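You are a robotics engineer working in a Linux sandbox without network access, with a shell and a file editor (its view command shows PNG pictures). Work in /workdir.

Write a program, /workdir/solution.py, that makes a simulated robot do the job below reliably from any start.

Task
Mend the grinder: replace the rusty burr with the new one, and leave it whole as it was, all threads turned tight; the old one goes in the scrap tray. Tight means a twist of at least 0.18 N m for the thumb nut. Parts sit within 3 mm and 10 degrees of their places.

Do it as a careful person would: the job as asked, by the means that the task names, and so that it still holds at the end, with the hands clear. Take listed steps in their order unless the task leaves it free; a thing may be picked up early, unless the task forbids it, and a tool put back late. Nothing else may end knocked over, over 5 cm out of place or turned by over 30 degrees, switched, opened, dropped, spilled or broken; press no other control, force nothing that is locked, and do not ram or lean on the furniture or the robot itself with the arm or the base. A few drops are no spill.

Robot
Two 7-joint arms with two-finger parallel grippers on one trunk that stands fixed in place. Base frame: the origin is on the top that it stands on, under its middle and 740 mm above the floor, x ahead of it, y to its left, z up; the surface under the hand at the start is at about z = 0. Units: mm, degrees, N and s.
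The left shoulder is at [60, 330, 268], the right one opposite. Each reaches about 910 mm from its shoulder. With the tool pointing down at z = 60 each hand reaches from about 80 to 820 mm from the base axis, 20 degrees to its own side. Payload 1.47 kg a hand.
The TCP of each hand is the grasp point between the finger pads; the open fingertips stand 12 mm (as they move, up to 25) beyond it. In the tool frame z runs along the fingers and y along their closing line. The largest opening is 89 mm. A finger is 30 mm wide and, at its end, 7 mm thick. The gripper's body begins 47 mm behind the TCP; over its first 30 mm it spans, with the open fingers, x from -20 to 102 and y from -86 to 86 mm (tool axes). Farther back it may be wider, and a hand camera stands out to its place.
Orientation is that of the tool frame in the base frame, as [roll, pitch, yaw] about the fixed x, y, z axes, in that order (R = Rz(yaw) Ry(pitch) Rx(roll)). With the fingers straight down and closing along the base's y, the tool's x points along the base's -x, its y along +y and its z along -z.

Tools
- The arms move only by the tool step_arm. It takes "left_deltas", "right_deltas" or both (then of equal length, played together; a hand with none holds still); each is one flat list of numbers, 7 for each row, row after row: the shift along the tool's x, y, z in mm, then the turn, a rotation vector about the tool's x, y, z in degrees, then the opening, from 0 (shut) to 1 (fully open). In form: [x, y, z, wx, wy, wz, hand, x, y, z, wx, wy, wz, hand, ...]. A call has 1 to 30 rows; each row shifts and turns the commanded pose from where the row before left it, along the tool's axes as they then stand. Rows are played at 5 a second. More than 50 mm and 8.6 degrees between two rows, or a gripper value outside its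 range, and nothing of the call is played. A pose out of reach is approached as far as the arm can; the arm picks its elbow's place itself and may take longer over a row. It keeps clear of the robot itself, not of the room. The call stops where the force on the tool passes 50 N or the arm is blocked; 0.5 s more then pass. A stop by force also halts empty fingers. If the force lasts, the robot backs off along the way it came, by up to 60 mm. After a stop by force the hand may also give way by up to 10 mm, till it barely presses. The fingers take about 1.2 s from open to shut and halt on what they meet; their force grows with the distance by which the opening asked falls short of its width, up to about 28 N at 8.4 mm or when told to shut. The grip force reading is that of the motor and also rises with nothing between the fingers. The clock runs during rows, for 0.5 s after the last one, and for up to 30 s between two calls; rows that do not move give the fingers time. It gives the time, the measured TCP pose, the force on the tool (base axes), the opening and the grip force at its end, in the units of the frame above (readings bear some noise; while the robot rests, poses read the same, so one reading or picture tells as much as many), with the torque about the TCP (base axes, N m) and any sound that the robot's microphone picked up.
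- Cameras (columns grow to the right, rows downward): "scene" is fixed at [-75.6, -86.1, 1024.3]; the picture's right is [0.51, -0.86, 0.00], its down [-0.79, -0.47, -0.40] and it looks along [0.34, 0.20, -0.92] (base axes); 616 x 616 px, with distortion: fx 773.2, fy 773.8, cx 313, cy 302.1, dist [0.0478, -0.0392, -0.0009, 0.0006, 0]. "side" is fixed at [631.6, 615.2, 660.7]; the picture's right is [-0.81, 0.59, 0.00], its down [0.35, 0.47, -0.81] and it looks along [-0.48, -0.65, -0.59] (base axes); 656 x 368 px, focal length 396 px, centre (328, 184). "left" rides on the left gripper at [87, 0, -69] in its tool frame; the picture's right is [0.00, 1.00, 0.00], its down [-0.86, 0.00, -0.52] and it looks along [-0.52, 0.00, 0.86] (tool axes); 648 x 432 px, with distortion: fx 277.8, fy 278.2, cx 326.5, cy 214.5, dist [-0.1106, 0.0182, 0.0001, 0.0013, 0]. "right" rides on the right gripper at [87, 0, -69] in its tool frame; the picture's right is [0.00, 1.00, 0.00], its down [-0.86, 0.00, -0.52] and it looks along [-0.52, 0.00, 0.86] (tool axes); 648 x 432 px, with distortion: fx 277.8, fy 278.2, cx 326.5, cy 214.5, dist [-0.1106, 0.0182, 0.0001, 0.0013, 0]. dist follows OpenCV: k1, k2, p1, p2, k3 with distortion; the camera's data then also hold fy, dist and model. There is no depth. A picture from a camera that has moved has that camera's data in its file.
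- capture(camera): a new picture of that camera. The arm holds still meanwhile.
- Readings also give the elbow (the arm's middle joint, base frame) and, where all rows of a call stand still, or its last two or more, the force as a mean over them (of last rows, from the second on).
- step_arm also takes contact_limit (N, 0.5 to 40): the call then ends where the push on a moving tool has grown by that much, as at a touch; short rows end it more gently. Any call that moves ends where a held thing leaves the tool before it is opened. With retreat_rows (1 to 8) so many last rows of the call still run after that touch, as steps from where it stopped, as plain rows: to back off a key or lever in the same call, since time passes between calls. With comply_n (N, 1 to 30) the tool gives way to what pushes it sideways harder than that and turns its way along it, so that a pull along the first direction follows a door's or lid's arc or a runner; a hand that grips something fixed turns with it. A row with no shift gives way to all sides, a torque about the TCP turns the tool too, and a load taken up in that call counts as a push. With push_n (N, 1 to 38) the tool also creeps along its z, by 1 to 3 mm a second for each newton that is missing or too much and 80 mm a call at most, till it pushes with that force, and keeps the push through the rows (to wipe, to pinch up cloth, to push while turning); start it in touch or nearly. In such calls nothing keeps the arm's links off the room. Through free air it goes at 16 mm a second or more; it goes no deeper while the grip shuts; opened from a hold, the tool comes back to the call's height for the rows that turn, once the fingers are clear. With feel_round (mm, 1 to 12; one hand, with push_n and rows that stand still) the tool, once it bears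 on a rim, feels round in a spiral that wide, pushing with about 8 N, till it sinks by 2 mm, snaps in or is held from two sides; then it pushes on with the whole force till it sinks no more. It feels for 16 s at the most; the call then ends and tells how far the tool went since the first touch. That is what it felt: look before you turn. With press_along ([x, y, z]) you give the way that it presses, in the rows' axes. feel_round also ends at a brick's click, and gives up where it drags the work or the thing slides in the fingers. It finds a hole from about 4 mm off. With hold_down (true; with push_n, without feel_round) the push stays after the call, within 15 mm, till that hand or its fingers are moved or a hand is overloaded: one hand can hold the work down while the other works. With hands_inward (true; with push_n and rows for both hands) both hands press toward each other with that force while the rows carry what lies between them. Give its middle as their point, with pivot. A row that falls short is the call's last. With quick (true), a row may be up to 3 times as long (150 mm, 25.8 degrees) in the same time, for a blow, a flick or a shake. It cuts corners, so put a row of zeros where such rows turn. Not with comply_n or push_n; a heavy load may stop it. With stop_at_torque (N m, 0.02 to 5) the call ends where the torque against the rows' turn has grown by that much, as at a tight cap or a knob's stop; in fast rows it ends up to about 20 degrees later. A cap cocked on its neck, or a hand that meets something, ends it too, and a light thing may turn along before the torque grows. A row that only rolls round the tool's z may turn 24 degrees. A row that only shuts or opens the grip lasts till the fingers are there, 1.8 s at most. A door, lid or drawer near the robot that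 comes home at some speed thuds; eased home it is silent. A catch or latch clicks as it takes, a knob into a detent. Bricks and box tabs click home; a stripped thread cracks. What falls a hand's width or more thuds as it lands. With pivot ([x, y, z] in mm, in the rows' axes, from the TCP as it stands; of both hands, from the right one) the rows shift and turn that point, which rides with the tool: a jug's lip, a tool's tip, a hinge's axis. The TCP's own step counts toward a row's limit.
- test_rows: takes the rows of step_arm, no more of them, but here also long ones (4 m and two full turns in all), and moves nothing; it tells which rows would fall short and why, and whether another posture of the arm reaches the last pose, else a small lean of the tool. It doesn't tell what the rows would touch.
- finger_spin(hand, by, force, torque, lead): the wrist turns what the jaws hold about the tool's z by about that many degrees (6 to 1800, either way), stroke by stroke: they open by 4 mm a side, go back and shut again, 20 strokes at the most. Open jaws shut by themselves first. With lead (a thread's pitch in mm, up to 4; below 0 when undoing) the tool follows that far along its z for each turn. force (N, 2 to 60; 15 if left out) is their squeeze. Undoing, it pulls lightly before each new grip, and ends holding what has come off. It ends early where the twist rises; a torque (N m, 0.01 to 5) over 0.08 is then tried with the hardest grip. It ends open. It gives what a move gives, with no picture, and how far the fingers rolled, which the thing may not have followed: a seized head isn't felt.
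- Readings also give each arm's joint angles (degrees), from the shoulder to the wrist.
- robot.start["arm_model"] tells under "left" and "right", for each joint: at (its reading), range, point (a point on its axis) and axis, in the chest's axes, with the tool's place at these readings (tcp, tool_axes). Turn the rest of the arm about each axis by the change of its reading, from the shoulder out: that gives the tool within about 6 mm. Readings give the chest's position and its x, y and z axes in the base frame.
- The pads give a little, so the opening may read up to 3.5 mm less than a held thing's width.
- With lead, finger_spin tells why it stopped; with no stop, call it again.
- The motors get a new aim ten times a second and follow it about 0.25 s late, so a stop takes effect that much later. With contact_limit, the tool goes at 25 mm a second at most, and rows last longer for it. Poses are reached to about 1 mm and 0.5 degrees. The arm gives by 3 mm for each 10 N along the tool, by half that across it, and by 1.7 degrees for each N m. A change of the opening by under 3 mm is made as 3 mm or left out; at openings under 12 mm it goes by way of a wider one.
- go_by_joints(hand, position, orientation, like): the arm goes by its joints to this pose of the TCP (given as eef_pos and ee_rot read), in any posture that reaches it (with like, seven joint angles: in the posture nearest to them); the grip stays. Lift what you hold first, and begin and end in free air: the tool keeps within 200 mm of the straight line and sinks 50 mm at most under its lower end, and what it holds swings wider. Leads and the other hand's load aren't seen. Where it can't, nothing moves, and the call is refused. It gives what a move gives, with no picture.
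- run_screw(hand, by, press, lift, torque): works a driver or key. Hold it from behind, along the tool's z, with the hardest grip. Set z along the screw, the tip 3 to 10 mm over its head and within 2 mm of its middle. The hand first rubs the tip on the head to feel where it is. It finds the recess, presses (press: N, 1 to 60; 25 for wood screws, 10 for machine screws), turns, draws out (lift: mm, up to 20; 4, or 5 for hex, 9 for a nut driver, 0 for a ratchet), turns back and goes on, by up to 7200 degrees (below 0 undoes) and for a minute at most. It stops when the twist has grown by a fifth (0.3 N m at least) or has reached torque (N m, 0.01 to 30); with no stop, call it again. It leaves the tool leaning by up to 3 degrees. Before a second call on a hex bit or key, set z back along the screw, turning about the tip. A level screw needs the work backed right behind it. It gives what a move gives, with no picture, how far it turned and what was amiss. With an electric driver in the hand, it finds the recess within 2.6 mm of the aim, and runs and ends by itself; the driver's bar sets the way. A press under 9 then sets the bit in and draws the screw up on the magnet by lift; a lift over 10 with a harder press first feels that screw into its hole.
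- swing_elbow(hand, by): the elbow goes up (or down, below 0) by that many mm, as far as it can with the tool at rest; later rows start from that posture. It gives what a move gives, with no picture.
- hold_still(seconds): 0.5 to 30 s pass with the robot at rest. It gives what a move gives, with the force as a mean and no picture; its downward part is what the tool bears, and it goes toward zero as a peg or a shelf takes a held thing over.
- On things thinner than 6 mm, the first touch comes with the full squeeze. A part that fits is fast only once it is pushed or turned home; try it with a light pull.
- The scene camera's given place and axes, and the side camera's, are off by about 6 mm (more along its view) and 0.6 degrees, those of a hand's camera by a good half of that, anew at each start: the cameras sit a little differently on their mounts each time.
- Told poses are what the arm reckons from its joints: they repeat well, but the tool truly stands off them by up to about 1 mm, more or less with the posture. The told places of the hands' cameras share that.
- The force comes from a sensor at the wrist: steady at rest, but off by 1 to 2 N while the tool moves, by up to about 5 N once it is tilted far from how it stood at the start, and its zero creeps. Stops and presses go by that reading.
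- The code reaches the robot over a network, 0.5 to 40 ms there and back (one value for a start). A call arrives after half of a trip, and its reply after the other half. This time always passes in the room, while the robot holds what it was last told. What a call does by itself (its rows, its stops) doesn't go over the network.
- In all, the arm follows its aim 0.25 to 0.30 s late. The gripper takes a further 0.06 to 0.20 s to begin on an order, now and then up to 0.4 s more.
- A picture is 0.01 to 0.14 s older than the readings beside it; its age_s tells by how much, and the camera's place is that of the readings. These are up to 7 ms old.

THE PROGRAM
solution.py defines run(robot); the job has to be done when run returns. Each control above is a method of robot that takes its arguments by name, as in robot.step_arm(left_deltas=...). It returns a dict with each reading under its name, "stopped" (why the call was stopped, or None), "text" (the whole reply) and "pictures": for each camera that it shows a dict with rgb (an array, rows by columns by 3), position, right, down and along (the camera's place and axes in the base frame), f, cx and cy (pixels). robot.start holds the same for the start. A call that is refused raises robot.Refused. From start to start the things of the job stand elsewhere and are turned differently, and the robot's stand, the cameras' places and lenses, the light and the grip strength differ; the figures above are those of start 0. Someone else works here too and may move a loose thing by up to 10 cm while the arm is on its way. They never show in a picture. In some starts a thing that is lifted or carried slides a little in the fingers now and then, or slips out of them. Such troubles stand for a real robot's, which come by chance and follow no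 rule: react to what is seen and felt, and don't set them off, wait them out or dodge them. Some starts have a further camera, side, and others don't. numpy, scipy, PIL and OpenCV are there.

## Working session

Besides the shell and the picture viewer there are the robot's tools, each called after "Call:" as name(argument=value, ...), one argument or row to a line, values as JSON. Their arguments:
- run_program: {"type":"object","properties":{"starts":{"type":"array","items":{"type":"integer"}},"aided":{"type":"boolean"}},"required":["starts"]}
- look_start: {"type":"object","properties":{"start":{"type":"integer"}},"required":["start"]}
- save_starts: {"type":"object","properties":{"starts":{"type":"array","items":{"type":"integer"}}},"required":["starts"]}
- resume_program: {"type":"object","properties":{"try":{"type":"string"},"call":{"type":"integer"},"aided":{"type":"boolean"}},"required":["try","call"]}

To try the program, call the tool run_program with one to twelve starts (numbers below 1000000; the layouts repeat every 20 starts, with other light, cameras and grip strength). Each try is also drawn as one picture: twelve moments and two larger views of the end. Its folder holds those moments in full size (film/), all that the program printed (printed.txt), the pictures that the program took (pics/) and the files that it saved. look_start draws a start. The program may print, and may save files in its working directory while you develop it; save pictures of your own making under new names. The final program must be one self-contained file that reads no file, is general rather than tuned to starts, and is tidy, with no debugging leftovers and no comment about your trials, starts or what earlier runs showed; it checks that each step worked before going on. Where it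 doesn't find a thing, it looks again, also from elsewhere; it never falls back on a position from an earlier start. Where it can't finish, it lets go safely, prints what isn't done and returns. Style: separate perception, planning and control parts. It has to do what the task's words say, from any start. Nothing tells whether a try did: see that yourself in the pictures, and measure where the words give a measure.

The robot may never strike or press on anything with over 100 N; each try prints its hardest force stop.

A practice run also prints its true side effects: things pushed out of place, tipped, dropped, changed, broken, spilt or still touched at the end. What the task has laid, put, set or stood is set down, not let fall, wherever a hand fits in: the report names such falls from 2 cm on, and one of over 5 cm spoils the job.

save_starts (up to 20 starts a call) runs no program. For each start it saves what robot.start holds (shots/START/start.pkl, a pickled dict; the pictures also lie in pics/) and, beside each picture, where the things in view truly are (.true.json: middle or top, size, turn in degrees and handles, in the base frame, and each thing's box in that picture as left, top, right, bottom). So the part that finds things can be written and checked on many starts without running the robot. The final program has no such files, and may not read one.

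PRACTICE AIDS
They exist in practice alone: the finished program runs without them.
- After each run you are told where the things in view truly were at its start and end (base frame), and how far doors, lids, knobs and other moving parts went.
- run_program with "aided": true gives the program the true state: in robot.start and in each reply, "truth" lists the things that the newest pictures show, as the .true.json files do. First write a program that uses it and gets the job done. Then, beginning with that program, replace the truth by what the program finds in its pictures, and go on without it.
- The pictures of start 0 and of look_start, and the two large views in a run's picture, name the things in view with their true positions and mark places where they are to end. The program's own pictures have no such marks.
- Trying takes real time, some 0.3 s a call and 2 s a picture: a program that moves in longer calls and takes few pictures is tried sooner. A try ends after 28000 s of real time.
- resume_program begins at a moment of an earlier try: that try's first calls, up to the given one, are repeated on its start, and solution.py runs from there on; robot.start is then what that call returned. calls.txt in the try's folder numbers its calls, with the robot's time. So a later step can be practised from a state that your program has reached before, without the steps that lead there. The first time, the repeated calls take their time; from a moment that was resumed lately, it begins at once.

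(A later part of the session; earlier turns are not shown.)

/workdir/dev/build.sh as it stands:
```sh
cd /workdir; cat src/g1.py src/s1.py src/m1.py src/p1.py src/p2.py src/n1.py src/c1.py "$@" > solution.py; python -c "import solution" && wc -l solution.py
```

Call:
run_program(
  starts=[224,225,226,227,228,229,230,231,232,233,234,235],
  aided=false,
)

```text
start 224: the program ran to its end; ended at 551 s after 404 calls; force stops 1, the hardest at 50 N; side effects: none; picture: runs/049_start224/film.png
truly, at the start (base frame, mm): new burr middle [387.0, 89.0, 28.0], turned -70.0 degrees; hopper lid middle [220.0, 170.0, 132.0], turned -90.0 degrees; grinder crank middle [220.0, 129.0, 170.0], turned -90.0 degrees; thumb nut middle [220.0, 170.0, 174.0], turned -90.0 degrees; scrap tray top [270.0, -140.0, 4.0], turned -90.0 degrees; grinder leaflet middle [570.0, 44.0, 133.0], turned -93.0 degrees
truly, at the end (base frame, mm): new burr middle [220.0, 170.0, 94.0], turned -90.0 degrees; hopper lid middle [220.0, 169.0, 132.0], turned -95.0 degrees; grinder crank middle [221.0, 130.0, 170.0], turned -89.0 degrees; thumb nut middle [220.0, 170.0, 174.0], turned -25.0 degrees; rusty burr middle [270.0, -135.0, 32.0], turned -120.0 degrees; scrap tray top [270.0, -140.0, 4.0], turned -90.0 degrees; scrap tray middle [270.0, -140.0, 14.0], turned -90.0 degrees; grinder leaflet middle [570.0, 44.0, 133.0], turned -93.0 degrees; grounds drawer middle [205.0, 170.0, 24.0], slid to 0.0 (shut 0.0, open 60.0)
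truly, parts that move: grounds drawer slides from 0 (shut) to 60 (open) mm: 0 at the start, 0 to 0 on the way, 0 at the end
lid: it is not where it was
thumb nut: it slipped from the fingers
Done: the new burr is in, the thumb nut is tight and the rusty burr is in the scrap tray.

start 225: the program ran to its end; ended at 526 s after 415 calls; force stops 0; side effects: none; picture: runs/049_start225/film.png
truly, at the start (base frame, mm): new burr middle [289.0, 107.0, 28.0], turned 135.0 degrees; hopper lid middle [220.0, 270.0, 132.0], turned -90.0 degrees; grinder crank middle [220.0, 229.0, 170.0], turned -90.0 degrees; thumb nut middle [220.0, 270.0, 174.0], turned -90.0 degrees; scrap tray top [270.0, -40.0, 4.0], turned -90.0 degrees; grinder leaflet middle [498.0, 150.0, 133.0], turned -96.0 degrees; scrap tray middle [270.0, -40.0, 14.0], turned -90.0 degrees
truly, at the end (base frame, mm): new burr middle [220.0, 270.0, 94.0], turned 180.0 degrees; hopper lid middle [220.0, 270.0, 132.0], turned -90.0 degrees; grinder crank middle [218.0, 230.0, 170.0], turned -93.0 degrees; thumb nut middle [220.0, 270.0, 174.0], turned -67.0 degrees; rusty burr middle [268.0, -38.0, 32.0], turned -120.0 degrees; scrap tray top [270.0, -40.0, 4.0], turned -90.0 degrees; scrap tray middle [270.0, -40.0, 14.0], turned -90.0 degrees; grinder leaflet middle [498.0, 150.0, 133.0], turned -96.0 degrees; grounds drawer middle [205.0, 270.0, 24.0], slid to 0.0 (shut 0.0, open 60.0)
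truly, parts that move: grounds drawer slides from 0 (shut) to 60 (open) mm: 0 at the start, 0 to 0 on the way, 0 at the end
crank: it slipped from the fingers
Done: the new burr is in, the thumb nut is tight and the rusty burr is in the scrap tray.

start 226: the program ran to its end; ended at 513 s after 382 calls; force stops 0; side effects: none; picture: runs/049_start226/film.png
truly, at the start (base frame, mm): new burr middle [362.0, 110.0, 28.0], turned 128.0 degrees; hopper lid middle [270.0, 270.0, 132.0], turned -90.0 degrees; grinder crank middle [270.0, 229.0, 170.0], turned -90.0 degrees; thumb nut middle [270.0, 270.0, 174.0], turned -90.0 degrees; scrap tray top [320.0, -40.0, 4.0], turned -90.0 degrees; porch pitcher middle [660.0, -262.0, 69.0], turned -90.0 degrees
truly, at the end (base frame, mm): new burr middle [270.0, 270.0, 94.0], turned 179.0 degrees; hopper lid middle [270.0, 270.0, 132.0], turned -90.0 degrees; grinder crank middle [268.0, 230.0, 170.0], turned -93.0 degrees; thumb nut middle [270.0, 270.0, 174.0], turned -71.0 degrees; rusty burr middle [321.0, -39.0, 32.0], turned -120.0 degrees; scrap tray top [320.0, -40.0, 4.0], turned -90.0 degrees; scrap tray middle [320.0, -40.0, 14.0], turned -90.0 degrees; grinder leaflet middle [580.0, 191.0, 133.0], turned -79.0 degrees; grounds drawer middle [255.0, 270.0, 24.0], slid to 0.0 (shut 0.0, open 60.0)
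truly, parts that move: grounds drawer slides from 0 (shut) to 60 (open) mm: 0 at the start, 0 to 0 on the way, 0 at the end
crank: it is not where it was
Done: the new burr is in, the thumb nut is tight and the rusty burr is in the scrap tray.

start 227: the program ran to its end; ended at 484 s after 358 calls; force stops 0; side effects: none; picture: runs/049_start227/film.png
truly, at the start (base frame, mm): new burr middle [342.0, -24.0, 28.0], turned -63.0 degrees; hopper lid middle [270.0, 70.0, 132.0], turned -90.0 degrees; grinder crank middle [270.0, 29.0, 170.0], turned -90.0 degrees; thumb nut middle [270.0, 70.0, 174.0], turned -90.0 degrees; scrap tray top [320.0, -240.0, 4.0], turned -90.0 degrees; grinder leaflet middle [541.0, 113.0, 133.0], turned -100.0 degrees; grounds drawer middle [255.0, 70.0, 24.0], slid to 0.0 (shut 0.0, open 60.0)
truly, at the end (base frame, mm): new burr middle [270.0, 70.0, 94.0], turned 0.0 degrees; hopper lid middle [270.0, 70.0, 132.0], turned -90.0 degrees; grinder crank middle [268.0, 30.0, 170.0], turned -93.0 degrees; thumb nut middle [270.0, 70.0, 174.0], turned -161.0 degrees; rusty burr middle [319.0, -237.0, 32.0], turned -121.0 degrees; scrap tray top [320.0, -240.0, 4.0], turned -90.0 degrees; scrap tray middle [320.0, -240.0, 14.0], turned -90.0 degrees; grounds drawer middle [255.0, 70.0, 24.0], slid to 0.0 (shut 0.0, open 60.0)
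truly, parts that move: grounds drawer slides from 0 (shut) to 60 (open) mm: 0 at the start, 0 to 0 on the way, 0 at the end
thumb nut: it slipped from the fingers
Done: the new burr is in, the thumb nut is tight and the rusty burr is in the scrap tray.

start 228: the program ran to its end; ended at 507 s after 351 calls; force stops 0; side effects: none; picture: runs/049_start228/film.png
truly, at the start (base frame, mm): new burr middle [328.0, 22.0, 28.0], turned -88.0 degrees; hopper lid middle [220.0, 70.0, 132.0], turned -90.0 degrees; grinder crank middle [220.0, 29.0, 170.0], turned -90.0 degrees; thumb nut middle [220.0, 70.0, 174.0], turned -90.0 degrees; scrap tray top [270.0, -240.0, 4.0], turned -90.0 degrees; grinder leaflet middle [482.0, 28.0, 133.0], turned -93.0 degrees; scrap tray middle [270.0, -240.0, 14.0], turned -90.0 degrees; grounds drawer middle [205.0, 70.0, 24.0], slid to 0.0 (shut 0.0, open 60.0)
truly, at the end (base frame, mm): new burr middle [220.0, 70.0, 94.0], turned -90.0 degrees; hopper lid middle [220.0, 70.0, 132.0], turned -90.0 degrees; grinder crank middle [218.0, 30.0, 170.0], turned -93.0 degrees; thumb nut middle [220.0, 70.0, 174.0], turned -89.0 degrees; rusty burr middle [271.0, -238.0, 32.0], turned -121.0 degrees; scrap tray top [270.0, -240.0, 4.0], turned -90.0 degrees; scrap tray middle [270.0, -240.0, 14.0], turned -90.0 degrees; grinder leaflet middle [482.0, 28.0, 133.0], turned -93.0 degrees; grounds drawer middle [205.0, 70.0, 24.0], slid to 0.0 (shut 0.0, open 60.0)
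truly, parts that move: grounds drawer slides from 0 (shut) to 60 (open) mm: 0 at the start, 0 to 0 on the way, 0 at the end
Done: the new burr is in, the thumb nut is tight and the rusty burr is in the scrap tray.

start 229: the program ran to its end; ended at 467 s after 356 calls; force stops 0; side effects: none; picture: runs/049_start229/film.png
truly, at the start (base frame, mm): new burr middle [382.0, 133.0, 28.0], turned 164.0 degrees; hopper lid middle [270.0, 120.0, 132.0], turned -90.0 degrees; grinder crank middle [270.0, 79.0, 170.0], turned -90.0 degrees; thumb nut middle [270.0, 120.0, 174.0], turned -90.0 degrees; scrap tray top [314.0, -73.0, 4.0], turned -26.0 degrees; grounds drawer middle [255.0, 120.0, 24.0], slid to 0.0 (shut 0.0, open 60.0); scrap tray middle [314.0, -73.0, 14.0], turned -26.0 degrees; grinder leaflet middle [569.0, 145.0, 133.0], turned -77.0 degrees
truly, at the end (base frame, mm): new burr middle [270.0, 120.0, 94.0], turned 180.0 degrees; hopper lid middle [271.0, 120.0, 132.0], turned -90.0 degrees; grinder crank middle [268.0, 80.0, 170.0], turned -93.0 degrees; thumb nut middle [270.0, 120.0, 174.0], turned -32.0 degrees; rusty burr middle [315.0, -73.0, 32.0], turned -116.0 degrees; scrap tray top [314.0, -73.0, 4.0], turned -26.0 degrees; scrap tray middle [314.0, -73.0, 14.0], turned -26.0 degrees; grounds drawer middle [255.0, 120.0, 24.0], slid to 0.0 (shut 0.0, open 60.0); grinder leaflet middle [569.0, 145.0, 133.0], turned -77.0 degrees
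truly, parts that move: grounds drawer slides from 0 (shut) to 60 (open) mm: 0 at the start, 0 to 0 on the way, 0 at the end
Done: the new burr is in, the thumb nut is tight and the rusty burr is in the scrap tray.

start 230: the program ran to its end; ended at 477 s after 354 calls; force stops 0; side effects: none; picture: runs/049_start230/film.png
truly, at the start (base frame, mm): new burr middle [240.0, 38.0, 28.0], turned -77.0 degrees; hopper lid middle [270.0, 170.0, 132.0], turned -90.0 degrees; grinder crank middle [270.0, 129.0, 170.0], turned -90.0 degrees; thumb nut middle [270.0, 170.0, 174.0], turned -90.0 degrees; scrap tray top [320.0, -140.0, 4.0], turned -90.0 degrees; grinder leaflet middle [522.0, 264.0, 133.0], turned -107.0 degrees; grounds drawer middle [255.0, 170.0, 24.0], slid to 0.0 (shut 0.0, open 60.0); scrap tray middle [320.0, -140.0, 14.0], turned -90.0 degrees
truly, at the end (base frame, mm): new burr middle [270.0, 170.0, 94.0], turned -90.0 degrees; hopper lid middle [270.0, 170.0, 132.0], turned -90.0 degrees; grinder crank middle [268.0, 130.0, 170.0], turned -93.0 degrees; thumb nut middle [270.0, 170.0, 174.0], turned 60.0 degrees; rusty burr middle [320.0, -138.0, 32.0], turned -120.0 degrees; scrap tray top [320.0, -140.0, 4.0], turned -90.0 degrees; scrap tray middle [320.0, -140.0, 14.0], turned -90.0 degrees; grounds drawer middle [255.0, 170.0, 24.0], slid to 0.0 (shut 0.0, open 60.0)
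truly, parts that move: grounds drawer slides from 0 (shut) to 60 (open) mm: 0 at the start, 0 to 0 on the way, 0 at the end
Done: the new burr is in, the thumb nut is tight and the rusty burr is in the scrap tray.

start 231: the program ran to its end; ended at 500 s after 349 calls; force stops 0; side effects: none; picture: runs/049_start231/film.png
truly, at the start (base frame, mm): new burr middle [182.0, 9.0, 28.0], turned 47.0 degrees; hopper lid middle [220.0, 170.0, 132.0], turned -90.0 degrees; grinder crank middle [220.0, 129.0, 170.0], turned -90.0 degrees; thumb nut middle [220.0, 170.0, 174.0], turned -90.0 degrees; scrap tray top [270.0, -140.0, 4.0], turned -90.0 degrees; grinder leaflet middle [489.0, 184.0, 133.0], turned -91.0 degrees
truly, at the end (base frame, mm): new burr middle [220.0, 169.0, 94.0], turned 90.0 degrees; hopper lid middle [219.0, 170.0, 132.0], turned -91.0 degrees; grinder crank middle [218.0, 130.0, 170.0], turned -93.0 degrees; thumb nut middle [220.0, 170.0, 174.0], turned -70.0 degrees; rusty burr middle [270.0, -141.0, 32.0], turned -120.0 degrees; scrap tray top [270.0, -140.0, 4.0], turned -90.0 degrees; scrap tray middle [270.0, -140.0, 14.0], turned -90.0 degrees; grounds drawer middle [205.0, 170.0, 24.0], slid to 0.0 (shut 0.0, open 60.0)
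truly, parts that move: grounds drawer slides from 0 (shut) to 60 (open) mm: 0 at the start, 0 to 0 on the way, 0 at the end
Done: the new burr is in, the thumb nut is tight and the rusty burr is in the scrap tray.

start 232: the program ran to its end; ended at 487 s after 362 calls; force stops 0; side effects: none; picture: runs/049_start232/film.png
truly, at the start (base frame, mm): new burr middle [131.0, 136.0, 28.0], turned 47.0 degrees; hopper lid middle [270.0, 70.0, 132.0], turned -90.0 degrees; grinder crank middle [270.0, 29.0, 170.0], turned -90.0 degrees; thumb nut middle [270.0, 70.0, 174.0], turned -90.0 degrees; scrap tray top [320.0, -240.0, 4.0], turned -90.0 degrees; scrap tray middle [320.0, -240.0, 14.0], turned -90.0 degrees; grinder leaflet middle [601.0, 120.0, 133.0], turned -102.0 degrees; grounds drawer middle [255.0, 70.0, 24.0], slid to 0.0 (shut 0.0, open 60.0)
truly, at the end (base frame, mm): new burr middle [270.0, 70.0, 94.0], turned 0.0 degrees; hopper lid middle [270.0, 69.0, 132.0], turned -90.0 degrees; grinder crank middle [268.0, 30.0, 170.0], turned -93.0 degrees; thumb nut middle [270.0, 70.0, 174.0], turned -142.0 degrees; rusty burr middle [321.0, -237.0, 32.0], turned -121.0 degrees; scrap tray top [320.0, -240.0, 4.0], turned -90.0 degrees; scrap tray middle [320.0, -240.0, 14.0], turned -90.0 degrees; grounds drawer middle [255.0, 70.0, 24.0], slid to 0.0 (shut 0.0, open 60.0)
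truly, parts that move: grounds drawer slides from 0 (shut) to 60 (open) mm: 0 at the start, 0 to 0 on the way, 0 at the end
Done: the new burr is in, the thumb nut is tight and the rusty burr is in the scrap tray.

start 233: the program ran to its end; ended at 460 s after 350 calls; force stops 0; side effects: none; picture: runs/049_start233/film.png
truly, at the start (base frame, mm): new burr middle [335.0, 76.0, 28.0], turned -46.0 degrees; hopper lid middle [220.0, 70.0, 132.0], turned -90.0 degrees; grinder crank middle [220.0, 29.0, 170.0], turned -90.0 degrees; thumb nut middle [220.0, 70.0, 174.0], turned -90.0 degrees; scrap tray top [270.0, -240.0, 4.0], turned -90.0 degrees; grinder leaflet middle [521.0, 17.0, 133.0], turned -78.0 degrees; grounds drawer middle [205.0, 70.0, 24.0], slid to 0.0 (shut 0.0, open 60.0); scrap tray middle [270.0, -240.0, 14.0], turned -90.0 degrees
truly, at the end (base frame, mm): new burr middle [220.0, 70.0, 94.0], turned 0.0 degrees; hopper lid middle [220.0, 71.0, 132.0], turned -90.0 degrees; grinder crank middle [218.0, 30.0, 170.0], turned -93.0 degrees; thumb nut middle [220.0, 70.0, 174.0], turned -87.0 degrees; rusty burr middle [272.0, -238.0, 32.0], turned -121.0 degrees; scrap tray top [270.0, -240.0, 4.0], turned -90.0 degrees; scrap tray middle [270.0, -240.0, 14.0], turned -90.0 degrees; grinder leaflet middle [521.0, 17.0, 133.0], turned -78.0 degrees; grounds drawer middle [205.0, 70.0, 24.0], slid to 0.0 (shut 0.0, open 60.0)
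truly, parts that move: grounds drawer slides from 0 (shut) to 60 (open) mm: 0 at the start, 0 to 0 on the way, 0 at the end
Done: the new burr is in, the thumb nut is tight and the rusty burr is in the scrap tray.

start 234: the program ran to its end; ended at 517 s after 402 calls; force stops 0; side effects: none; picture: runs/049_start234/film.png
truly, at the start (base frame, mm): new burr middle [228.0, -32.0, 28.0], turned -147.0 degrees; hopper lid middle [270.0, 120.0, 132.0], turned -90.0 degrees; grinder crank middle [270.0, 79.0, 170.0], turned -90.0 degrees; thumb nut middle [270.0, 120.0, 174.0], turned -90.0 degrees; scrap tray top [320.0, -190.0, 4.0], turned -90.0 degrees; grinder leaflet middle [529.0, 166.0, 133.0], turned -78.0 degrees; grounds drawer middle [255.0, 120.0, 24.0], slid to 0.0 (shut 0.0, open 60.0)
truly, at the end (base frame, mm): new burr middle [270.0, 120.0, 94.0], turned -90.0 degrees; hopper lid middle [270.0, 120.0, 132.0], turned -89.0 degrees; grinder crank middle [268.0, 80.0, 170.0], turned -93.0 degrees; thumb nut middle [270.0, 120.0, 174.0], turned -168.0 degrees; rusty burr middle [321.0, -185.0, 32.0], turned -120.0 degrees; scrap tray top [320.0, -190.0, 4.0], turned -90.0 degrees; scrap tray middle [320.0, -190.0, 14.0], turned -90.0 degrees; grounds drawer middle [255.0, 120.0, 24.0], slid to 0.0 (shut 0.0, open 60.0)
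truly, parts that move: grounds drawer slides from 0 (shut) to 60 (open) mm: 0 at the start, 0 to 0 on the way, 0 at the end
lid: it is not where it was
Done: the new burr is in, the thumb nut is tight and the rusty burr is in the scrap tray.

start 235: the program ran to its end; ended at 575 s after 431 calls; force stops 0; side effects: none; picture: runs/049_start235/film.png
truly, at the start (base frame, mm): new burr middle [152.0, -15.0, 28.0], turned -64.0 degrees; hopper lid middle [270.0, 120.0, 132.0], turned -90.0 degrees; grinder crank middle [270.0, 79.0, 170.0], turned -90.0 degrees; thumb nut middle [270.0, 120.0, 174.0], turned -90.0 degrees; scrap tray top [320.0, -190.0, 4.0], turned -90.0 degrees; grounds drawer middle [255.0, 120.0, 24.0], slid to 0.0 (shut 0.0, open 60.0); grinder leaflet middle [576.0, 102.0, 133.0], turned -108.0 degrees; scrap tray middle [320.0, -190.0, 14.0], turned -90.0 degrees
truly, at the end (base frame, mm): new burr middle [270.0, 120.0, 94.0], turned -90.0 degrees; hopper lid middle [270.0, 121.0, 132.0], turned -90.0 degrees; grinder crank middle [268.0, 80.0, 170.0], turned -93.0 degrees; thumb nut middle [270.0, 120.0, 174.0], turned -48.0 degrees; rusty burr middle [321.0, -188.0, 32.0], turned -119.0 degrees; scrap tray top [320.0, -190.0, 4.0], turned -90.0 degrees; scrap tray middle [320.0, -190.0, 14.0], turned -90.0 degrees; grounds drawer middle [255.0, 120.0, 24.0], slid to 0.0 (shut 0.0, open 60.0)
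truly, parts that move: grounds drawer slides from 0 (shut) to 60 (open) mm: 0 at the start, 0 to 0 on the way, 0 at the end
thumb nut: it slipped from the fingers
crank: it slipped from the fingers
Done: the new burr is in, the thumb nut is tight and the rusty burr is in the scrap tray.
```

```bash
cd /workdir && cat dev/s2.sh && ls runs/049_start224 && grep -n -i "force\|stop" runs/049_start224/calls.txt | grep -v -i "asked" | head -20; cat runs/049_start224/printed.txt
```

```text
# s2.sh RUN t0 t1 : main events and stopped moves
awk -v a=${2:-0} -v b=${3:-99999} '$1+0>=a && $1+0<=b' /workdir/runs/$1*/log.txt | grep -v "test:\|picture\|follow_moves\|reconcile\| sightings\|way_out.*-> ()\|on_thread\|tighten.*False\|free_hand\|go_by_joints.*None\|lower.*->\|set_down.*RAISED\|find .*-> None" | awk '!/^ *[0-9.]+    f/ || (/stopped/ && !/asked|as mu/)' | awk '!/ confirm / || /None/ || ENVIRON["C"]' | sed 's/ cpu[0-9.]*//; s/-0\.0/0/g; s/\.[0-9]\([] ]\)/\1/g; s/  */ /g' | cut -c1-${W:-170}
calls.txt
film
film.png
pics
printed.txt
solution.py
lid: it is not where it was
thumb nut: it slipped from the fingers
Done: the new burr is in, the thumb nut is tight and the rusty burr is in the scrap tray.
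```

View /workdir/runs/049_start224/film.png

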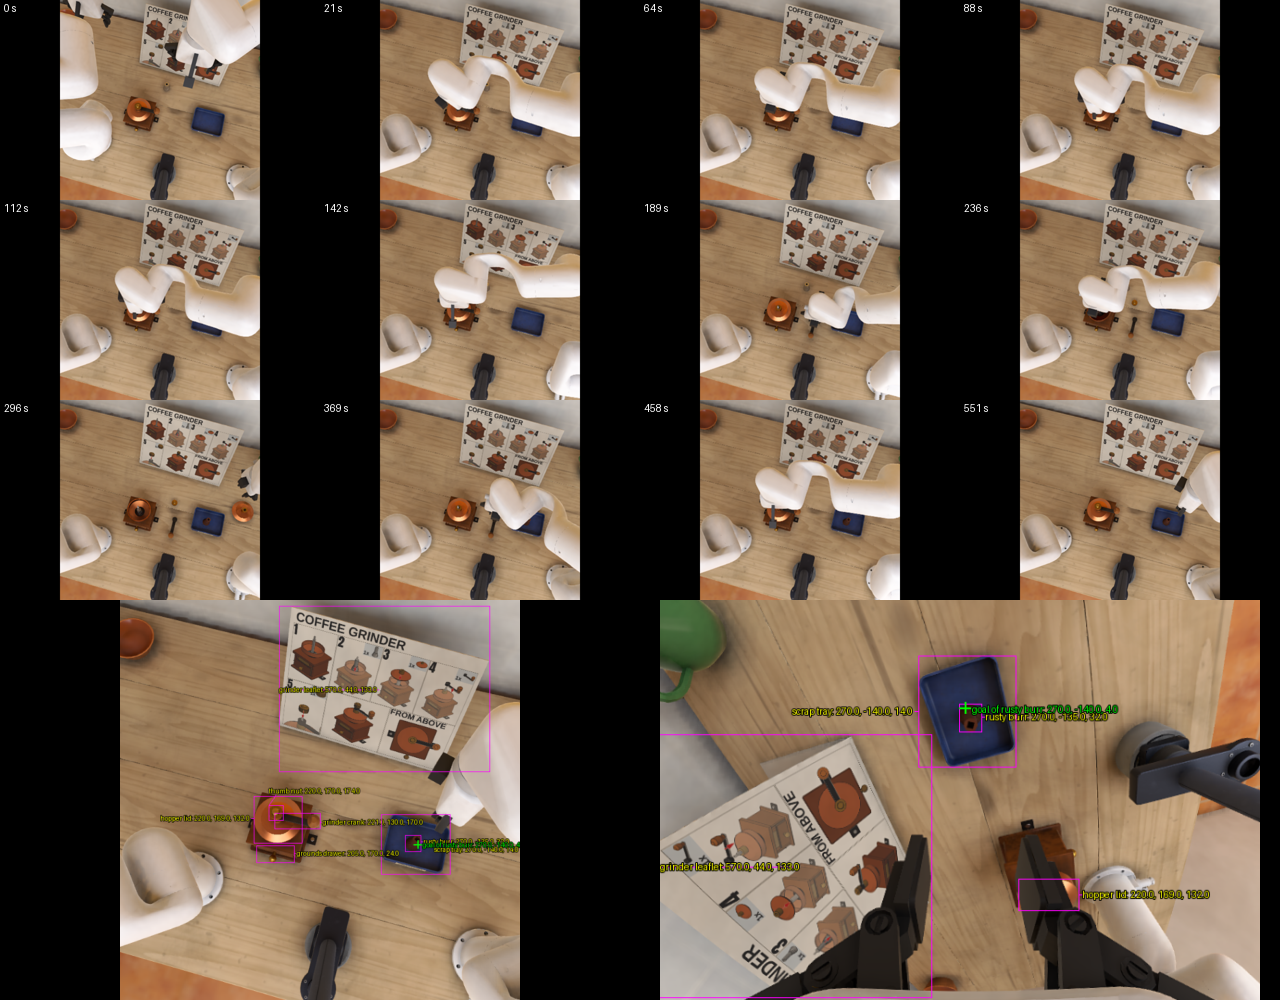

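```bash
cd /workdir && head -5 runs/049_start224/calls.txt | cut -c1-250; echo ...; sed -n 225,404p runs/049_start224/calls.txt | cut -c1-140
```

```text
1 3.2 s go_by_joints
2 6.4 s go_by_joints
3 8.0 s step_arm
4 8.0 s capture
5 11.2 s test_rows
...
225 303.9 s capture
226 303.9 s test_rows
227 307.5 s step_arm
228 307.6 s capture
229 310.8 s test_rows
230 310.9 s test_rows
231 312.4 s step_arm
232 316.2 s step_arm
233 316.9 s step_arm
234 317.0 s capture
235 318.4 s step_arm
236 319.2 s step_arm
237 321.2 s step_arm
238 322.6 s step_arm
239 322.6 s test_rows
240 327.0 s step_arm
241 327.8 s step_arm
242 332.0 s step_arm
243 349.2 s step_arm
244 350.2 s step_arm
245 357.5 s step_arm
246 358.8 s step_arm
247 360.1 s step_arm
248 360.1 s test_rows
249 362.1 s step_arm
250 362.9 s step_arm
251 362.9 s capture
252 363.4 s test_rows
253 363.4 s test_rows
254 363.5 s test_rows
255 369.1 s step_arm
256 373.2 s step_arm
257 374.6 s step_arm
258 374.6 s capture
259 376.1 s step_arm
260 377.9 s step_arm
261 379.3 s step_arm
262 379.4 s test_rows
263 382.7 s step_arm
264 383.5 s step_arm
265 384.3 s step_arm
266 385.1 s step_arm
267 388.0 s step_arm
268 389.2 s step_arm
269 389.2 s test_rows
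270 391.0 s step_arm
271 391.9 s step_arm
272 392.0 s capture
273 392.5 s test_rows
274 392.6 s test_rows
275 394.6 s step_arm
276 398.7 s step_arm
277 398.7 s capture
278 400.4 s step_arm
279 401.2 s step_arm
280 402.0 s step_arm
281 402.7 s step_arm
282 404.7 s step_arm
283 406.1 s step_arm
284 406.2 s test_rows
285 408.2 s step_arm
286 409.3 s step_arm
287 409.4 s test_rows
288 410.9 s step_arm
289 412.3 s step_arm
290 413.0 s test_rows
291 414.2 s step_arm
292 414.2 s capture
293 414.8 s test_rows
294 416.4 s step_arm
295 416.4 s capture
296 416.5 s test_rows
297 420.0 s step_arm
298 420.1 s capture
299 420.2 s test_rows
300 422.5 s step_arm
301 422.6 s capture
302 425.2 s test_rows
303 425.2 s test_rows
304 427.5 s step_arm
305 427.5 s capture
306 429.0 s step_arm
307 430.9 s step_arm
308 432.3 s step_arm
309 432.4 s test_rows
310 434.8 s step_arm
311 434.8 s test_rows
312 434.8 s test_rows
313 434.9 s test_rows
314 434.9 s test_rows
315 434.9 s test_rows
316 434.9 s test_rows
317 434.9 s test_rows
318 435.0 s test_rows
319 435.0 s test_rows
320 435.0 s test_rows
321 435.1 s test_rows
322 435.1 s test_rows
323 435.1 s test_rows
324 435.1 s test_rows
325 435.1 s test_rows
326 435.2 s test_rows
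327 435.2 s test_rows
328 435.2 s test_rows
329 435.2 s test_rows
330 435.3 s test_rows
331 435.3 s test_rows
332 435.3 s test_rows
333 435.3 s test_rows
334 435.4 s test_rows
335 435.4 s test_rows
336 435.4 s test_rows
337 435.4 s test_rows
338 435.5 s test_rows
339 435.5 s test_rows
340 435.5 s test_rows
341 435.6 s test_rows
342 438.0 s step_arm
343 438.8 s step_arm
344 440.0 s step_arm
345 444.9 s step_arm
346 445.7 s step_arm
347 448.7 s step_arm
348 449.5 s step_arm
349 450.2 s step_arm
350 451.4 s step_arm
351 452.2 s step_arm
352 455.1 s step_arm
353 455.9 s step_arm
354 456.7 s step_arm
355 458.1 s step_arm
356 463.6 s step_arm
357 464.8 s step_arm
358 465.6 s step_arm
359 468.8 s step_arm
360 469.9 s step_arm
361 475.1 s step_arm
362 476.3 s step_arm
363 477.1 s step_arm
364 480.1 s step_arm
365 480.8 s step_arm
366 483.0 s step_arm
367 489.0 s step_arm
368 490.8 s step_arm
369 491.5 s step_arm
370 494.5 s step_arm
371 495.9 s step_arm
372 501.1 s step_arm
373 502.2 s step_arm
374 503.0 s step_arm
375 506.0 s step_arm
376 506.7 s step_arm
377 507.9 s step_arm
378 513.5 s step_arm
379 514.7 s step_arm
380 515.4 s step_arm
381 518.4 s step_arm
382 519.2 s step_arm
383 520.0 s step_arm
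384 520.7 s step_arm
385 522.1 s step_arm
386 527.3 s step_arm
387 528.2 s step_arm
388 529.0 s step_arm
389 532.0 s step_arm
390 532.8 s step_arm
391 533.5 s step_arm
392 534.9 s step_arm
393 540.6 s step_arm
394 541.3 s step_arm
395 542.5 s step_arm
396 542.5 s test_rows
397 544.3 s step_arm
398 544.4 s test_rows
399 547.3 s step_arm
400 547.3 s capture
401 547.7 s test_rows
402 549.1 s step_arm
403 549.1 s test_rows
404 551.5 s step_arm
```

```bash
cd /workdir && cat dev/tail.py
```

```text
# ======== dev only
import pickle, time, traceback
_log=open('log.txt','w'); _n=[0]; _T={}; _J=[None]
_NAMES={'thumb nut':NUT,'grinder crank':CRANK,'hopper lid':LID,'rusty burr':OLD_BURR,'new burr':NEW_BURR}
def L(*a): print('%6.1f'%_t[0],*a,file=_log,flush=True)
_t=[0.]
def P(p): return '[%.1f %.1f %.1f y%.0f t%.0f]'%(*p[:3,3],bearing(p[:,0]),tilt_of(p))
def Q(p): return '[%.1f %.1f %.1f y%.0f l%.0f]'%(*p[:3,3],yaw_of(p),lean_of(p))
def _s(v):
    if isinstance(v,np.ndarray): return P(v) if v.shape==(4,4) else str(v.round(1))
    if isinstance(v,Grasp): return ''
    if isinstance(v,Part): return v.name
    if isinstance(v,(float,np.floating)): return '%.2f'%v
    if isinstance(v,Plan): return 'Plan(%s hold%s w%.0f+%.0f%s n%d)'%(v.goal,Q(v.grasp.hold),v.grasp.width,v.grasp.slack,' ROUGH'*v.grasp.rough,len(v.route))
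    if isinstance(v,(list,tuple)): return '('+' '.join(_s(x) for x in v[:3])+')'
    if isinstance(v,Picture): return 'pic%d'%getattr(v,'n',-1)
    return str(v)[:60]
def _trace(cls,name):
    f=getattr(cls,name)
    def g(self,*a,**k):
        t0=time.process_time()
        try: r=f(self,*a,**k)
        except Exception as e: L(name,*map(_s,a),'RAISED',repr(e)); raise
        L(name,*map(_s,a),'->',_s(r),'cpu%.1f'%(time.process_time()-t0)); return r
    setattr(cls,name,g)
for _c,_ns in ((World,'sightings sighting_on_spindle reconcile agreed place_grinder follow_moves block'),(Planner,'plan way_out'),(Job,'find examine pick carry lower set_down insert stroke unscrew start_thread tighten on_thread calibrate park swap_arms free_hand check_tray')):
    for _m in _ns.split():
        if hasattr(_c,_m): _trace(_c,_m)
_judge=Evidence.judge; _lastj=[0]
def _j2(self,*a): _lastj[0]=_judge(self,*a); return _lastj[0]
Evidence.judge=_j2
_conf=World.confirm
def _c2(self,part,pic):
    b=self.poses[part]; r=_conf(self,part,pic); t=[_T.get(n) for n,p in _NAMES.items() if p is part]
    e='' if r is None or not t or not t[0] else 'true-seen %s yaw %s tilt %s'%((np.array(t[0]['centre'])-apply(r,part.shape.middle)).round(1),t[0]['yaw'],t[0]['tilt'])
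    L('confirm',part.name,_s(pic),_s(b),'->',_s(r),'%.2f'%_lastj[0],e); return r
World.confirm=_c2
_follow=Arm.follow
def _f2(self,path,**k):
    try: return _follow(self,path,**k)
    finally: L('   f%d'%len(path),k or '',Q(self.pose),'err',(self.pose-path[-1])[:3,3].round(1) if path else '','F',self.force,'Tz',self.torque[2],'w',self.width,'J',np.round(_J[0].robot.last.get(self.side+'_joint angles',[0])).astype(int),(_J[0].robot.last.get('stopped') or '')[:70],_J[0].robot.inhand(self))
Arm.follow=_f2
_pinit=Picture.__init__
def _p2(self,shot,mount,tool=None,opening=0):
    _pinit(self,shot,mount,tool,opening); _n[0]+=1; self.n=_n[0]
    if _J[0]: pickle.dump(dict(shot=shot,mount=mount.pose,tool=tool,opening=opening,truth=dict(_T),poses={p.name:v for p,v in _J[0].world.poses.items()},solid=np.packbits(_J[0].world.solid)),open('p%03d.pkl'%_n[0],'wb'))
    L('picture',_n[0])
Picture.__init__=_p2
class _Robot:
    def __init__(s,r): s.r=r; s.start=r.start; s.Refused=r.Refused; s.last={}; s.tests=0; s.up(r.start)
    def up(s,rep):
        _t[0]=rep.get('t',_t[0])
        for t in rep.get('truth') or []: _T[t['name']]={**_T.get(t['name'],{}),**t}
        if 'heard' in rep.get('text',''): L('HEARD',re.findall('heard.*',rep['text']))
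    def inhand(s,arm):
        j=_J[0]
        if not j.held or not _T: return ''
        part,g=j.held; t=[_T.get(n) for n,p in _NAMES.items() if p is part][0]
        return t and 'true-believed %s tilt %s yaw %s'%((np.array(t['centre'])-apply(arm.pose@inv(g.hold),part.shape.middle)).round(1),t['tilt'],t['yaw'])+(' crank %s %s'%(_T['grinder crank']['centre'],_T['grinder crank']['yaw']) if part is NUT else '')
    def __getattr__(s,n):
        def call(**k):
            rep=getattr(s.r,n)(**k); s.up(rep)
            if n=='test_rows':
                s.tests+=1; m=re.search(r'.{0,60}\(row \d+:.{0,110}',rep['text'])
                if m: L('      test:',m.group(0))
            else: s.last=rep
            if n=='go_by_joints': L(n,k['hand'],rep['stopped'])
            return rep
        return call
def run(robot):
    t0=time.time(); r=_Robot(robot); j=_J[0]=Job(r)
    try: MAIN(j)
    except Exception: L(traceback.format_exc()); print(traceback.format_exc()[-900:])
    print('t %.0f real %.0f cpu %.0f pics %d tests %d'%(_t[0],time.time()-t0,time.process_time(),_n[0],r.tests))
def MAIN(j): j.run()
```

```bash
cd /workdir && cp solution.py tmp/clean_049.py && cp -r src tmp/src_049 && bash dev/build.sh dev/tail.py && grep -n "RAISED" runs/048_start221/log.txt | cut -c1-200
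```

```text
2032 solution.py
312: 350.1 pick thumb nut Plan(seat hold[-0.0 0.0 27.0 y-135 l0] w27+17 n9) RAISED Mishap('the fingers closed to 0 mm instead of 27')
```

Call:
run_program(
  starts=[224],
  aided=true,
)

```text
start 224: the program ran to its end; ended at 478 s after 360 calls; force stops 0; side effects: none; picture: runs/050_start224/film.png
truly, at the start (base frame, mm): new burr middle [387.0, 89.0, 28.0], turned -70.0 degrees; hopper lid middle [220.0, 170.0, 132.0], turned -90.0 degrees; grinder crank middle [220.0, 129.0, 170.0], turned -90.0 degrees; thumb nut middle [220.0, 170.0, 174.0], turned -90.0 degrees; scrap tray top [270.0, -140.0, 4.0], turned -90.0 degrees; grinder leaflet middle [570.0, 44.0, 133.0], turned -93.0 degrees
truly, at the end (base frame, mm): new burr middle [220.0, 170.0, 94.0], turned -91.0 degrees; hopper lid middle [220.0, 171.0, 132.0], turned -89.0 degrees; grinder crank middle [218.0, 130.0, 170.0], turned -93.0 degrees; thumb nut middle [220.0, 170.0, 174.0], turned -71.0 degrees; rusty burr middle [272.0, -135.0, 32.0], turned -120.0 degrees; scrap tray top [270.0, -140.0, 4.0], turned -90.0 degrees; scrap tray middle [270.0, -140.0, 14.0], turned -90.0 degrees; grinder leaflet middle [570.0, 44.0, 133.0], turned -93.0 degrees; grounds drawer middle [205.0, 170.0, 24.0], slid to 0.0 (shut 0.0, open 60.0)
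truly, parts that move: grounds drawer slides from 0 (shut) to 60 (open) mm: 0 at the start, 0 to 0 on the way, 0 at the end
Done: the new burr is in, the thumb nut is tight and the rusty burr is in the scrap tray.
t 478 real 523 cpu 38 pics 22 tests 104
```

```bash
cd /workdir && cat > solution.py <<'EOF'
def run(robot):
    print(robot.start.get('stopped'))
    print(robot.start['text'][:1500])
EOF
sed -n 150,226p runs/049_start224/calls.txt | grep -v test_rows | tr '\n' ';'; echo; W=170 bash dev/s2.sh 048_start221 325 372; ls runs/049_start224/pics | tr '\n' ' '
```

```text
151 211.0 s step_arm;152 211.0 s capture;153 214.0 s step_arm;154 216.1 s step_arm;155 217.2 s step_arm;157 218.6 s step_arm;158 219.4 s step_arm;159 219.4 s capture;162 223.7 s step_arm;163 227.9 s step_arm;164 229.1 s step_arm;165 230.2 s step_arm;166 231.0 s step_arm;167 231.8 s step_arm;168 232.6 s step_arm;169 234.3 s step_arm;170 235.7 s step_arm;171 241.1 s step_arm;173 244.0 s step_arm;174 244.0 s capture;175 247.4 s step_arm;176 249.6 s step_arm;177 250.8 s step_arm;179 252.2 s step_arm;180 253.3 s step_arm;181 253.3 s capture;184 255.9 s step_arm;185 258.0 s step_arm;186 259.2 s step_arm;187 259.2 s capture;190 261.4 s step_arm;191 262.4 s step_arm;192 262.4 s capture;193 264.0 s step_arm;194 264.8 s step_arm;195 265.6 s step_arm;196 266.3 s step_arm;197 268.1 s step_arm;198 269.5 s step_arm;200 272.3 s step_arm;201 273.1 s step_arm;202 279.6 s step_arm;203 280.7 s step_arm;204 281.9 s step_arm;206 284.3 s step_arm;207 285.5 s step_arm;210 289.2 s step_arm;211 293.0 s step_arm;212 293.7 s step_arm;213 293.8 s capture;215 295.6 s step_arm;216 296.4 s step_arm;218 297.6 s step_arm;219 297.7 s capture;221 300.1 s step_arm;222 300.2 s capture;224 303.8 s step_arm;225 303.9 s capture;
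 325 pick crank Plan(seat hold[0 0 27 y0 l0] w22+17 n20) -> True
 328 carry seat -> [170 119 176 y90 t180]
 336 sighting_on_spindle crank pic19 -> (0.48 [171 119 149 y-90 t0])
 336 insert -> None
 336 plan thumb nut seat [170 119 250 y90 t180] -> Plan(seat hold[0 0 27 y-135 l0] w27+17 n9)
 350 pick thumb nut Plan(seat hold[0 0 27 y-135 l0] w27+17 n9) RAISED Mishap('the fingers closed to 0 mm instead of 27')
 365 examine thumb nut [360 167 1 y0 t0] -> (0.84 [362 168 1 y30 t0])
 365 plan thumb nut seat [360 167 102 y-91 t180] -> Plan(seat hold[0 0 27 y-135 l0] w27+17 n24)
000_left.json 000_left.png 000_right.json 000_right.png 000_scene.json 000_scene.png 000_side.json 000_side.png 005_scene.json 005_scene.png 009_right.json 009_right.png 012_right.json 012_right.png 016_right.json 016_right.png 020_right.json 020_right.png 023_right.json 023_right.png 135_right.json 135_right.png 142_right.json 142_right.png 156_right.json 156_right.png 164_right.json 164_right.png 178_right.json 178_right.png 185_right.json 185_right.png 202_right.json 202_right.png 210_right.json 210_right.png 216_right.json 216_right.png 221_right.json 221_right.png 244_right.json 244_right.png 251_right.json 251_right.png 254_right.json 254_right.png 257_right.json 257_right.png 260_right.json 260_right.png 267_right.json 267_right.png 286_right.json 286_right.png 294_right.json 294_right.png 309_right.json 309_right.png 314_right.json 314_right.png 330_right.json 330_right.png 333_right.json 333_right.png 336_right.json 336_right.png 339_right.json 339_right.png 343_right.json 343_right.png 443_right.json 443_right.png 
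```

Call:
resume_program(
  try="049_start224",
  call=243,
  aided=true,
)

```text
start 224: the program ran to its end; ended at 349 s after 0 calls; force stops 0; side effects: wm lid is still touched; picture: runs/051_start224/film.png
truly, at the start (base frame, mm): new burr middle [387.0, 89.0, 28.0], turned -70.0 degrees; hopper lid middle [220.0, 170.0, 132.0], turned -90.0 degrees; grinder crank middle [220.0, 129.0, 170.0], turned -90.0 degrees; thumb nut middle [220.0, 170.0, 174.0], turned -90.0 degrees; scrap tray top [270.0, -140.0, 4.0], turned -90.0 degrees; grinder leaflet middle [570.0, 44.0, 133.0], turned -93.0 degrees
truly, at the end (base frame, mm): new burr middle [220.0, 170.0, 94.0], turned -90.0 degrees; hopper lid middle [220.0, 171.0, 132.0], turned -92.0 degrees; grinder crank middle [202.0, 11.0, 20.0], turned -180.0 degrees; thumb nut middle [322.0, 32.0, 10.0], turned 150.0 degrees; rusty burr middle [270.0, -135.0, 32.0], turned -120.0 degrees; scrap tray top [270.0, -140.0, 4.0], turned -90.0 degrees; grounds drawer middle [205.0, 170.0, 24.0], slid to 0.0 (shut 0.0, open 60.0); scrap tray middle [270.0, -140.0, 14.0], turned -90.0 degrees; grinder leaflet middle [570.0, 44.0, 133.0], turned -93.0 degrees
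truly, parts that move: grounds drawer slides from 0 (shut) to 60 (open) mm: 0 at the start, 0 to 0 on the way, 0 at the end
None
t: 349.2
left_eef_pos: [369.6, 559.9, 400.1]
left_ee_rot: [-180.0, 0.1, 36.7]
left_wrist_force: [0.0, 0.0, -0.6]
left_mean force: [-0.01, 0.02, -0.61]
left_ft_torque: [0.0, 0.01, -0.01]
left_grip_width: 88.9
left_gripper_force: 0.1
left_joint angles: [47.5, -40.5, -53.3, 102.9, -32.1, 102.1, 31.2]
left_elbow: [-21.1, 480.9, 510.9]
right_eef_pos: [219.8, 171.4, 166.6]
right_ee_rot: [-179.5, 0.1, 177.6]
right_wrist_force: [1.7, -1.3, 3.6]
right_mean force: [-0.39, 0.24, 4.02]
right_ft_torque: [-0.26, -0.08, -0.02]
right_grip_width: 24.7
right_gripper_force: 28.0
right_joint angles: [46.8, 16.2, 28.0, 108.9, -9.2, 57.5, -98.8]
right_elbow: [127.8, -220.9, 536.0]
right joints allow a turn about the tool's z of: [280.0, -80.0]
the right tool went since the first touch: [-1.6, 0.9, -2.3]
chest position: [0.1, 0.0, 268.1]
chest axes: [[1.0, 0.0, 0.0], [0.0, 1.0, 0.0], [0.0, 0.0, 1.0]]
```

Call:
resume_program(
  try="049_start224",
  call=245,
  aided=true,
)

```text
start 224: the program ran to its end; ended at 358 s after 0 calls; force stops 1, the hardest at 50 N; side effects: wm lid is still touched; picture: runs/052_start224/film.png
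truly, at the start (base frame, mm): new burr middle [387.0, 89.0, 28.0], turned -70.0 degrees; hopper lid middle [220.0, 170.0, 132.0], turned -90.0 degrees; grinder crank middle [220.0, 129.0, 170.0], turned -90.0 degrees; thumb nut middle [220.0, 170.0, 174.0], turned -90.0 degrees; scrap tray top [270.0, -140.0, 4.0], turned -90.0 degrees; grinder leaflet middle [570.0, 44.0, 133.0], turned -93.0 degrees
truly, at the end (base frame, mm): hopper lid middle [220.0, 169.0, 133.0], turned -94.0 degrees; grinder crank middle [202.0, 11.0, 20.0], turned -180.0 degrees; thumb nut middle [322.0, 32.0, 10.0], turned 150.0 degrees; rusty burr middle [270.0, -135.0, 32.0], turned -120.0 degrees; scrap tray top [270.0, -140.0, 4.0], turned -90.0 degrees; grounds drawer middle [205.0, 170.0, 24.0], slid to 0.0 (shut 0.0, open 60.0); scrap tray middle [270.0, -140.0, 14.0], turned -90.0 degrees; grinder leaflet middle [570.0, 44.0, 133.0], turned -93.0 degrees
truly, parts that move: grounds drawer slides from 0 (shut) to 60 (open) mm: 0 at the start, 0 to 0 on the way, 0 at the end
stopped in row 2 (right hand): the force on the tool passed its limit at 50 N (the readings are from after the stop); the commanded pose is now the measured one
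t: 357.5
left_eef_pos: [369.7, 560.0, 400.1]
left_ee_rot: [-180.0, 0.1, 36.7]
left_wrist_force: [0.1, 0.1, -0.6]
left_mean force: [-0.02, 0.01, -0.61]
left_ft_torque: [-0.02, 0.02, -0.01]
left_grip_width: 88.9
left_gripper_force: 0.1
left_joint angles: [47.5, -40.5, -53.3, 102.9, -32.1, 102.1, 31.2]
left_elbow: [-21.1, 480.9, 510.9]
right_eef_pos: [219.4, 169.7, 162.4]
right_ee_rot: [179.6, 0.7, 175.8]
right_wrist_force: [-0.7, 0.9, -0.2]
right_mean force: [0.59, 0.88, 3.77]
right_ft_torque: [-0.07, -0.1, 0.0]
right_grip_width: 24.7
right_gripper_force: 28.0
right_joint angles: [46.5, 15.5, 28.1, 110.9, -9.5, 55.3, -96.6]
right_elbow: [125.8, -223.9, 538.0]
right joints allow a turn about the tool's z of: [280.0, -80.0]
the right tool went since the first touch: [-0.5, -1.6, -3.9]
chest position: [0.1, 0.0, 268.1]
chest axes: [[1.0, 0.0, 0.0], [0.0, 1.0, 0.0], [0.0, 0.0, 1.0]]
stops so far: 1, the hardest at 50 N
stopped in row 2 (right hand): the force on the tool passed its limit at 50 N (the readings are from after the stop); the commanded pose is now the measured one
```

Call:
resume_program(
  try="049_start224",
  call=242,
  aided=true,
)

```text
start 224: the program ran to its end; ended at 332 s after 0 calls; force stops 0; side effects: wm lid is still touched; picture: runs/053_start224/film.png
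truly, at the start (base frame, mm): new burr middle [387.0, 89.0, 28.0], turned -70.0 degrees; hopper lid middle [220.0, 170.0, 132.0], turned -90.0 degrees; grinder crank middle [220.0, 129.0, 170.0], turned -90.0 degrees; thumb nut middle [220.0, 170.0, 174.0], turned -90.0 degrees; scrap tray top [270.0, -140.0, 4.0], turned -90.0 degrees; grinder leaflet middle [570.0, 44.0, 133.0], turned -93.0 degrees
truly, at the end (base frame, mm): new burr middle [220.0, 170.0, 94.0], turned -90.0 degrees; hopper lid middle [221.0, 170.0, 132.0], turned -90.0 degrees; grinder crank middle [202.0, 11.0, 20.0], turned -180.0 degrees; thumb nut middle [322.0, 32.0, 10.0], turned 150.0 degrees; rusty burr middle [270.0, -135.0, 32.0], turned -120.0 degrees; scrap tray top [270.0, -140.0, 4.0], turned -90.0 degrees; grounds drawer middle [205.0, 170.0, 24.0], slid to 0.0 (shut 0.0, open 60.0); scrap tray middle [270.0, -140.0, 14.0], turned -90.0 degrees; grinder leaflet middle [570.0, 44.0, 133.0], turned -93.0 degrees
truly, parts that move: grounds drawer slides from 0 (shut) to 60 (open) mm: 0 at the start, 0 to 0 on the way, 0 at the end
stopped in row 18 (right hand): the force on the tool changed by as much as was asked; the commanded pose now lies on the row's line, as far along as the tool got
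t: 332.0
left_eef_pos: [369.7, 559.9, 400.1]
left_ee_rot: [-180.0, 0.1, 36.7]
left_wrist_force: [-0.1, 0.1, -0.7]
left_ft_torque: [0.0, -0.01, 0.0]
left_grip_width: 88.9
left_gripper_force: 0.1
left_joint angles: [47.6, -40.5, -53.3, 102.9, -32.1, 102.1, 31.3]
left_elbow: [-21.1, 481.1, 511.1]
right_eef_pos: [221.3, 170.4, 168.8]
right_ee_rot: [-180.0, 0.1, 179.9]
right_wrist_force: [-0.2, 0.0, 0.3]
right_ft_torque: [-0.02, -0.01, 0.01]
right_grip_width: 24.7
right_gripper_force: 28.3
right_joint angles: [46.9, 15.5, 27.5, 109.5, -8.5, 56.9, -101.8]
right_elbow: [125.9, -223.9, 537.9]
right joints allow a turn about the tool's z of: [280.0, -100.0]
chest position: [0.1, 0.0, 268.1]
chest axes: [[1.0, 0.0, 0.0], [0.0, 1.0, 0.0], [0.0, 0.0, 1.0]]
stopped in row 18 (right hand): the force on the tool changed by as much as was asked; the commanded pose now lies on the row's line, as far along as the tool got
```

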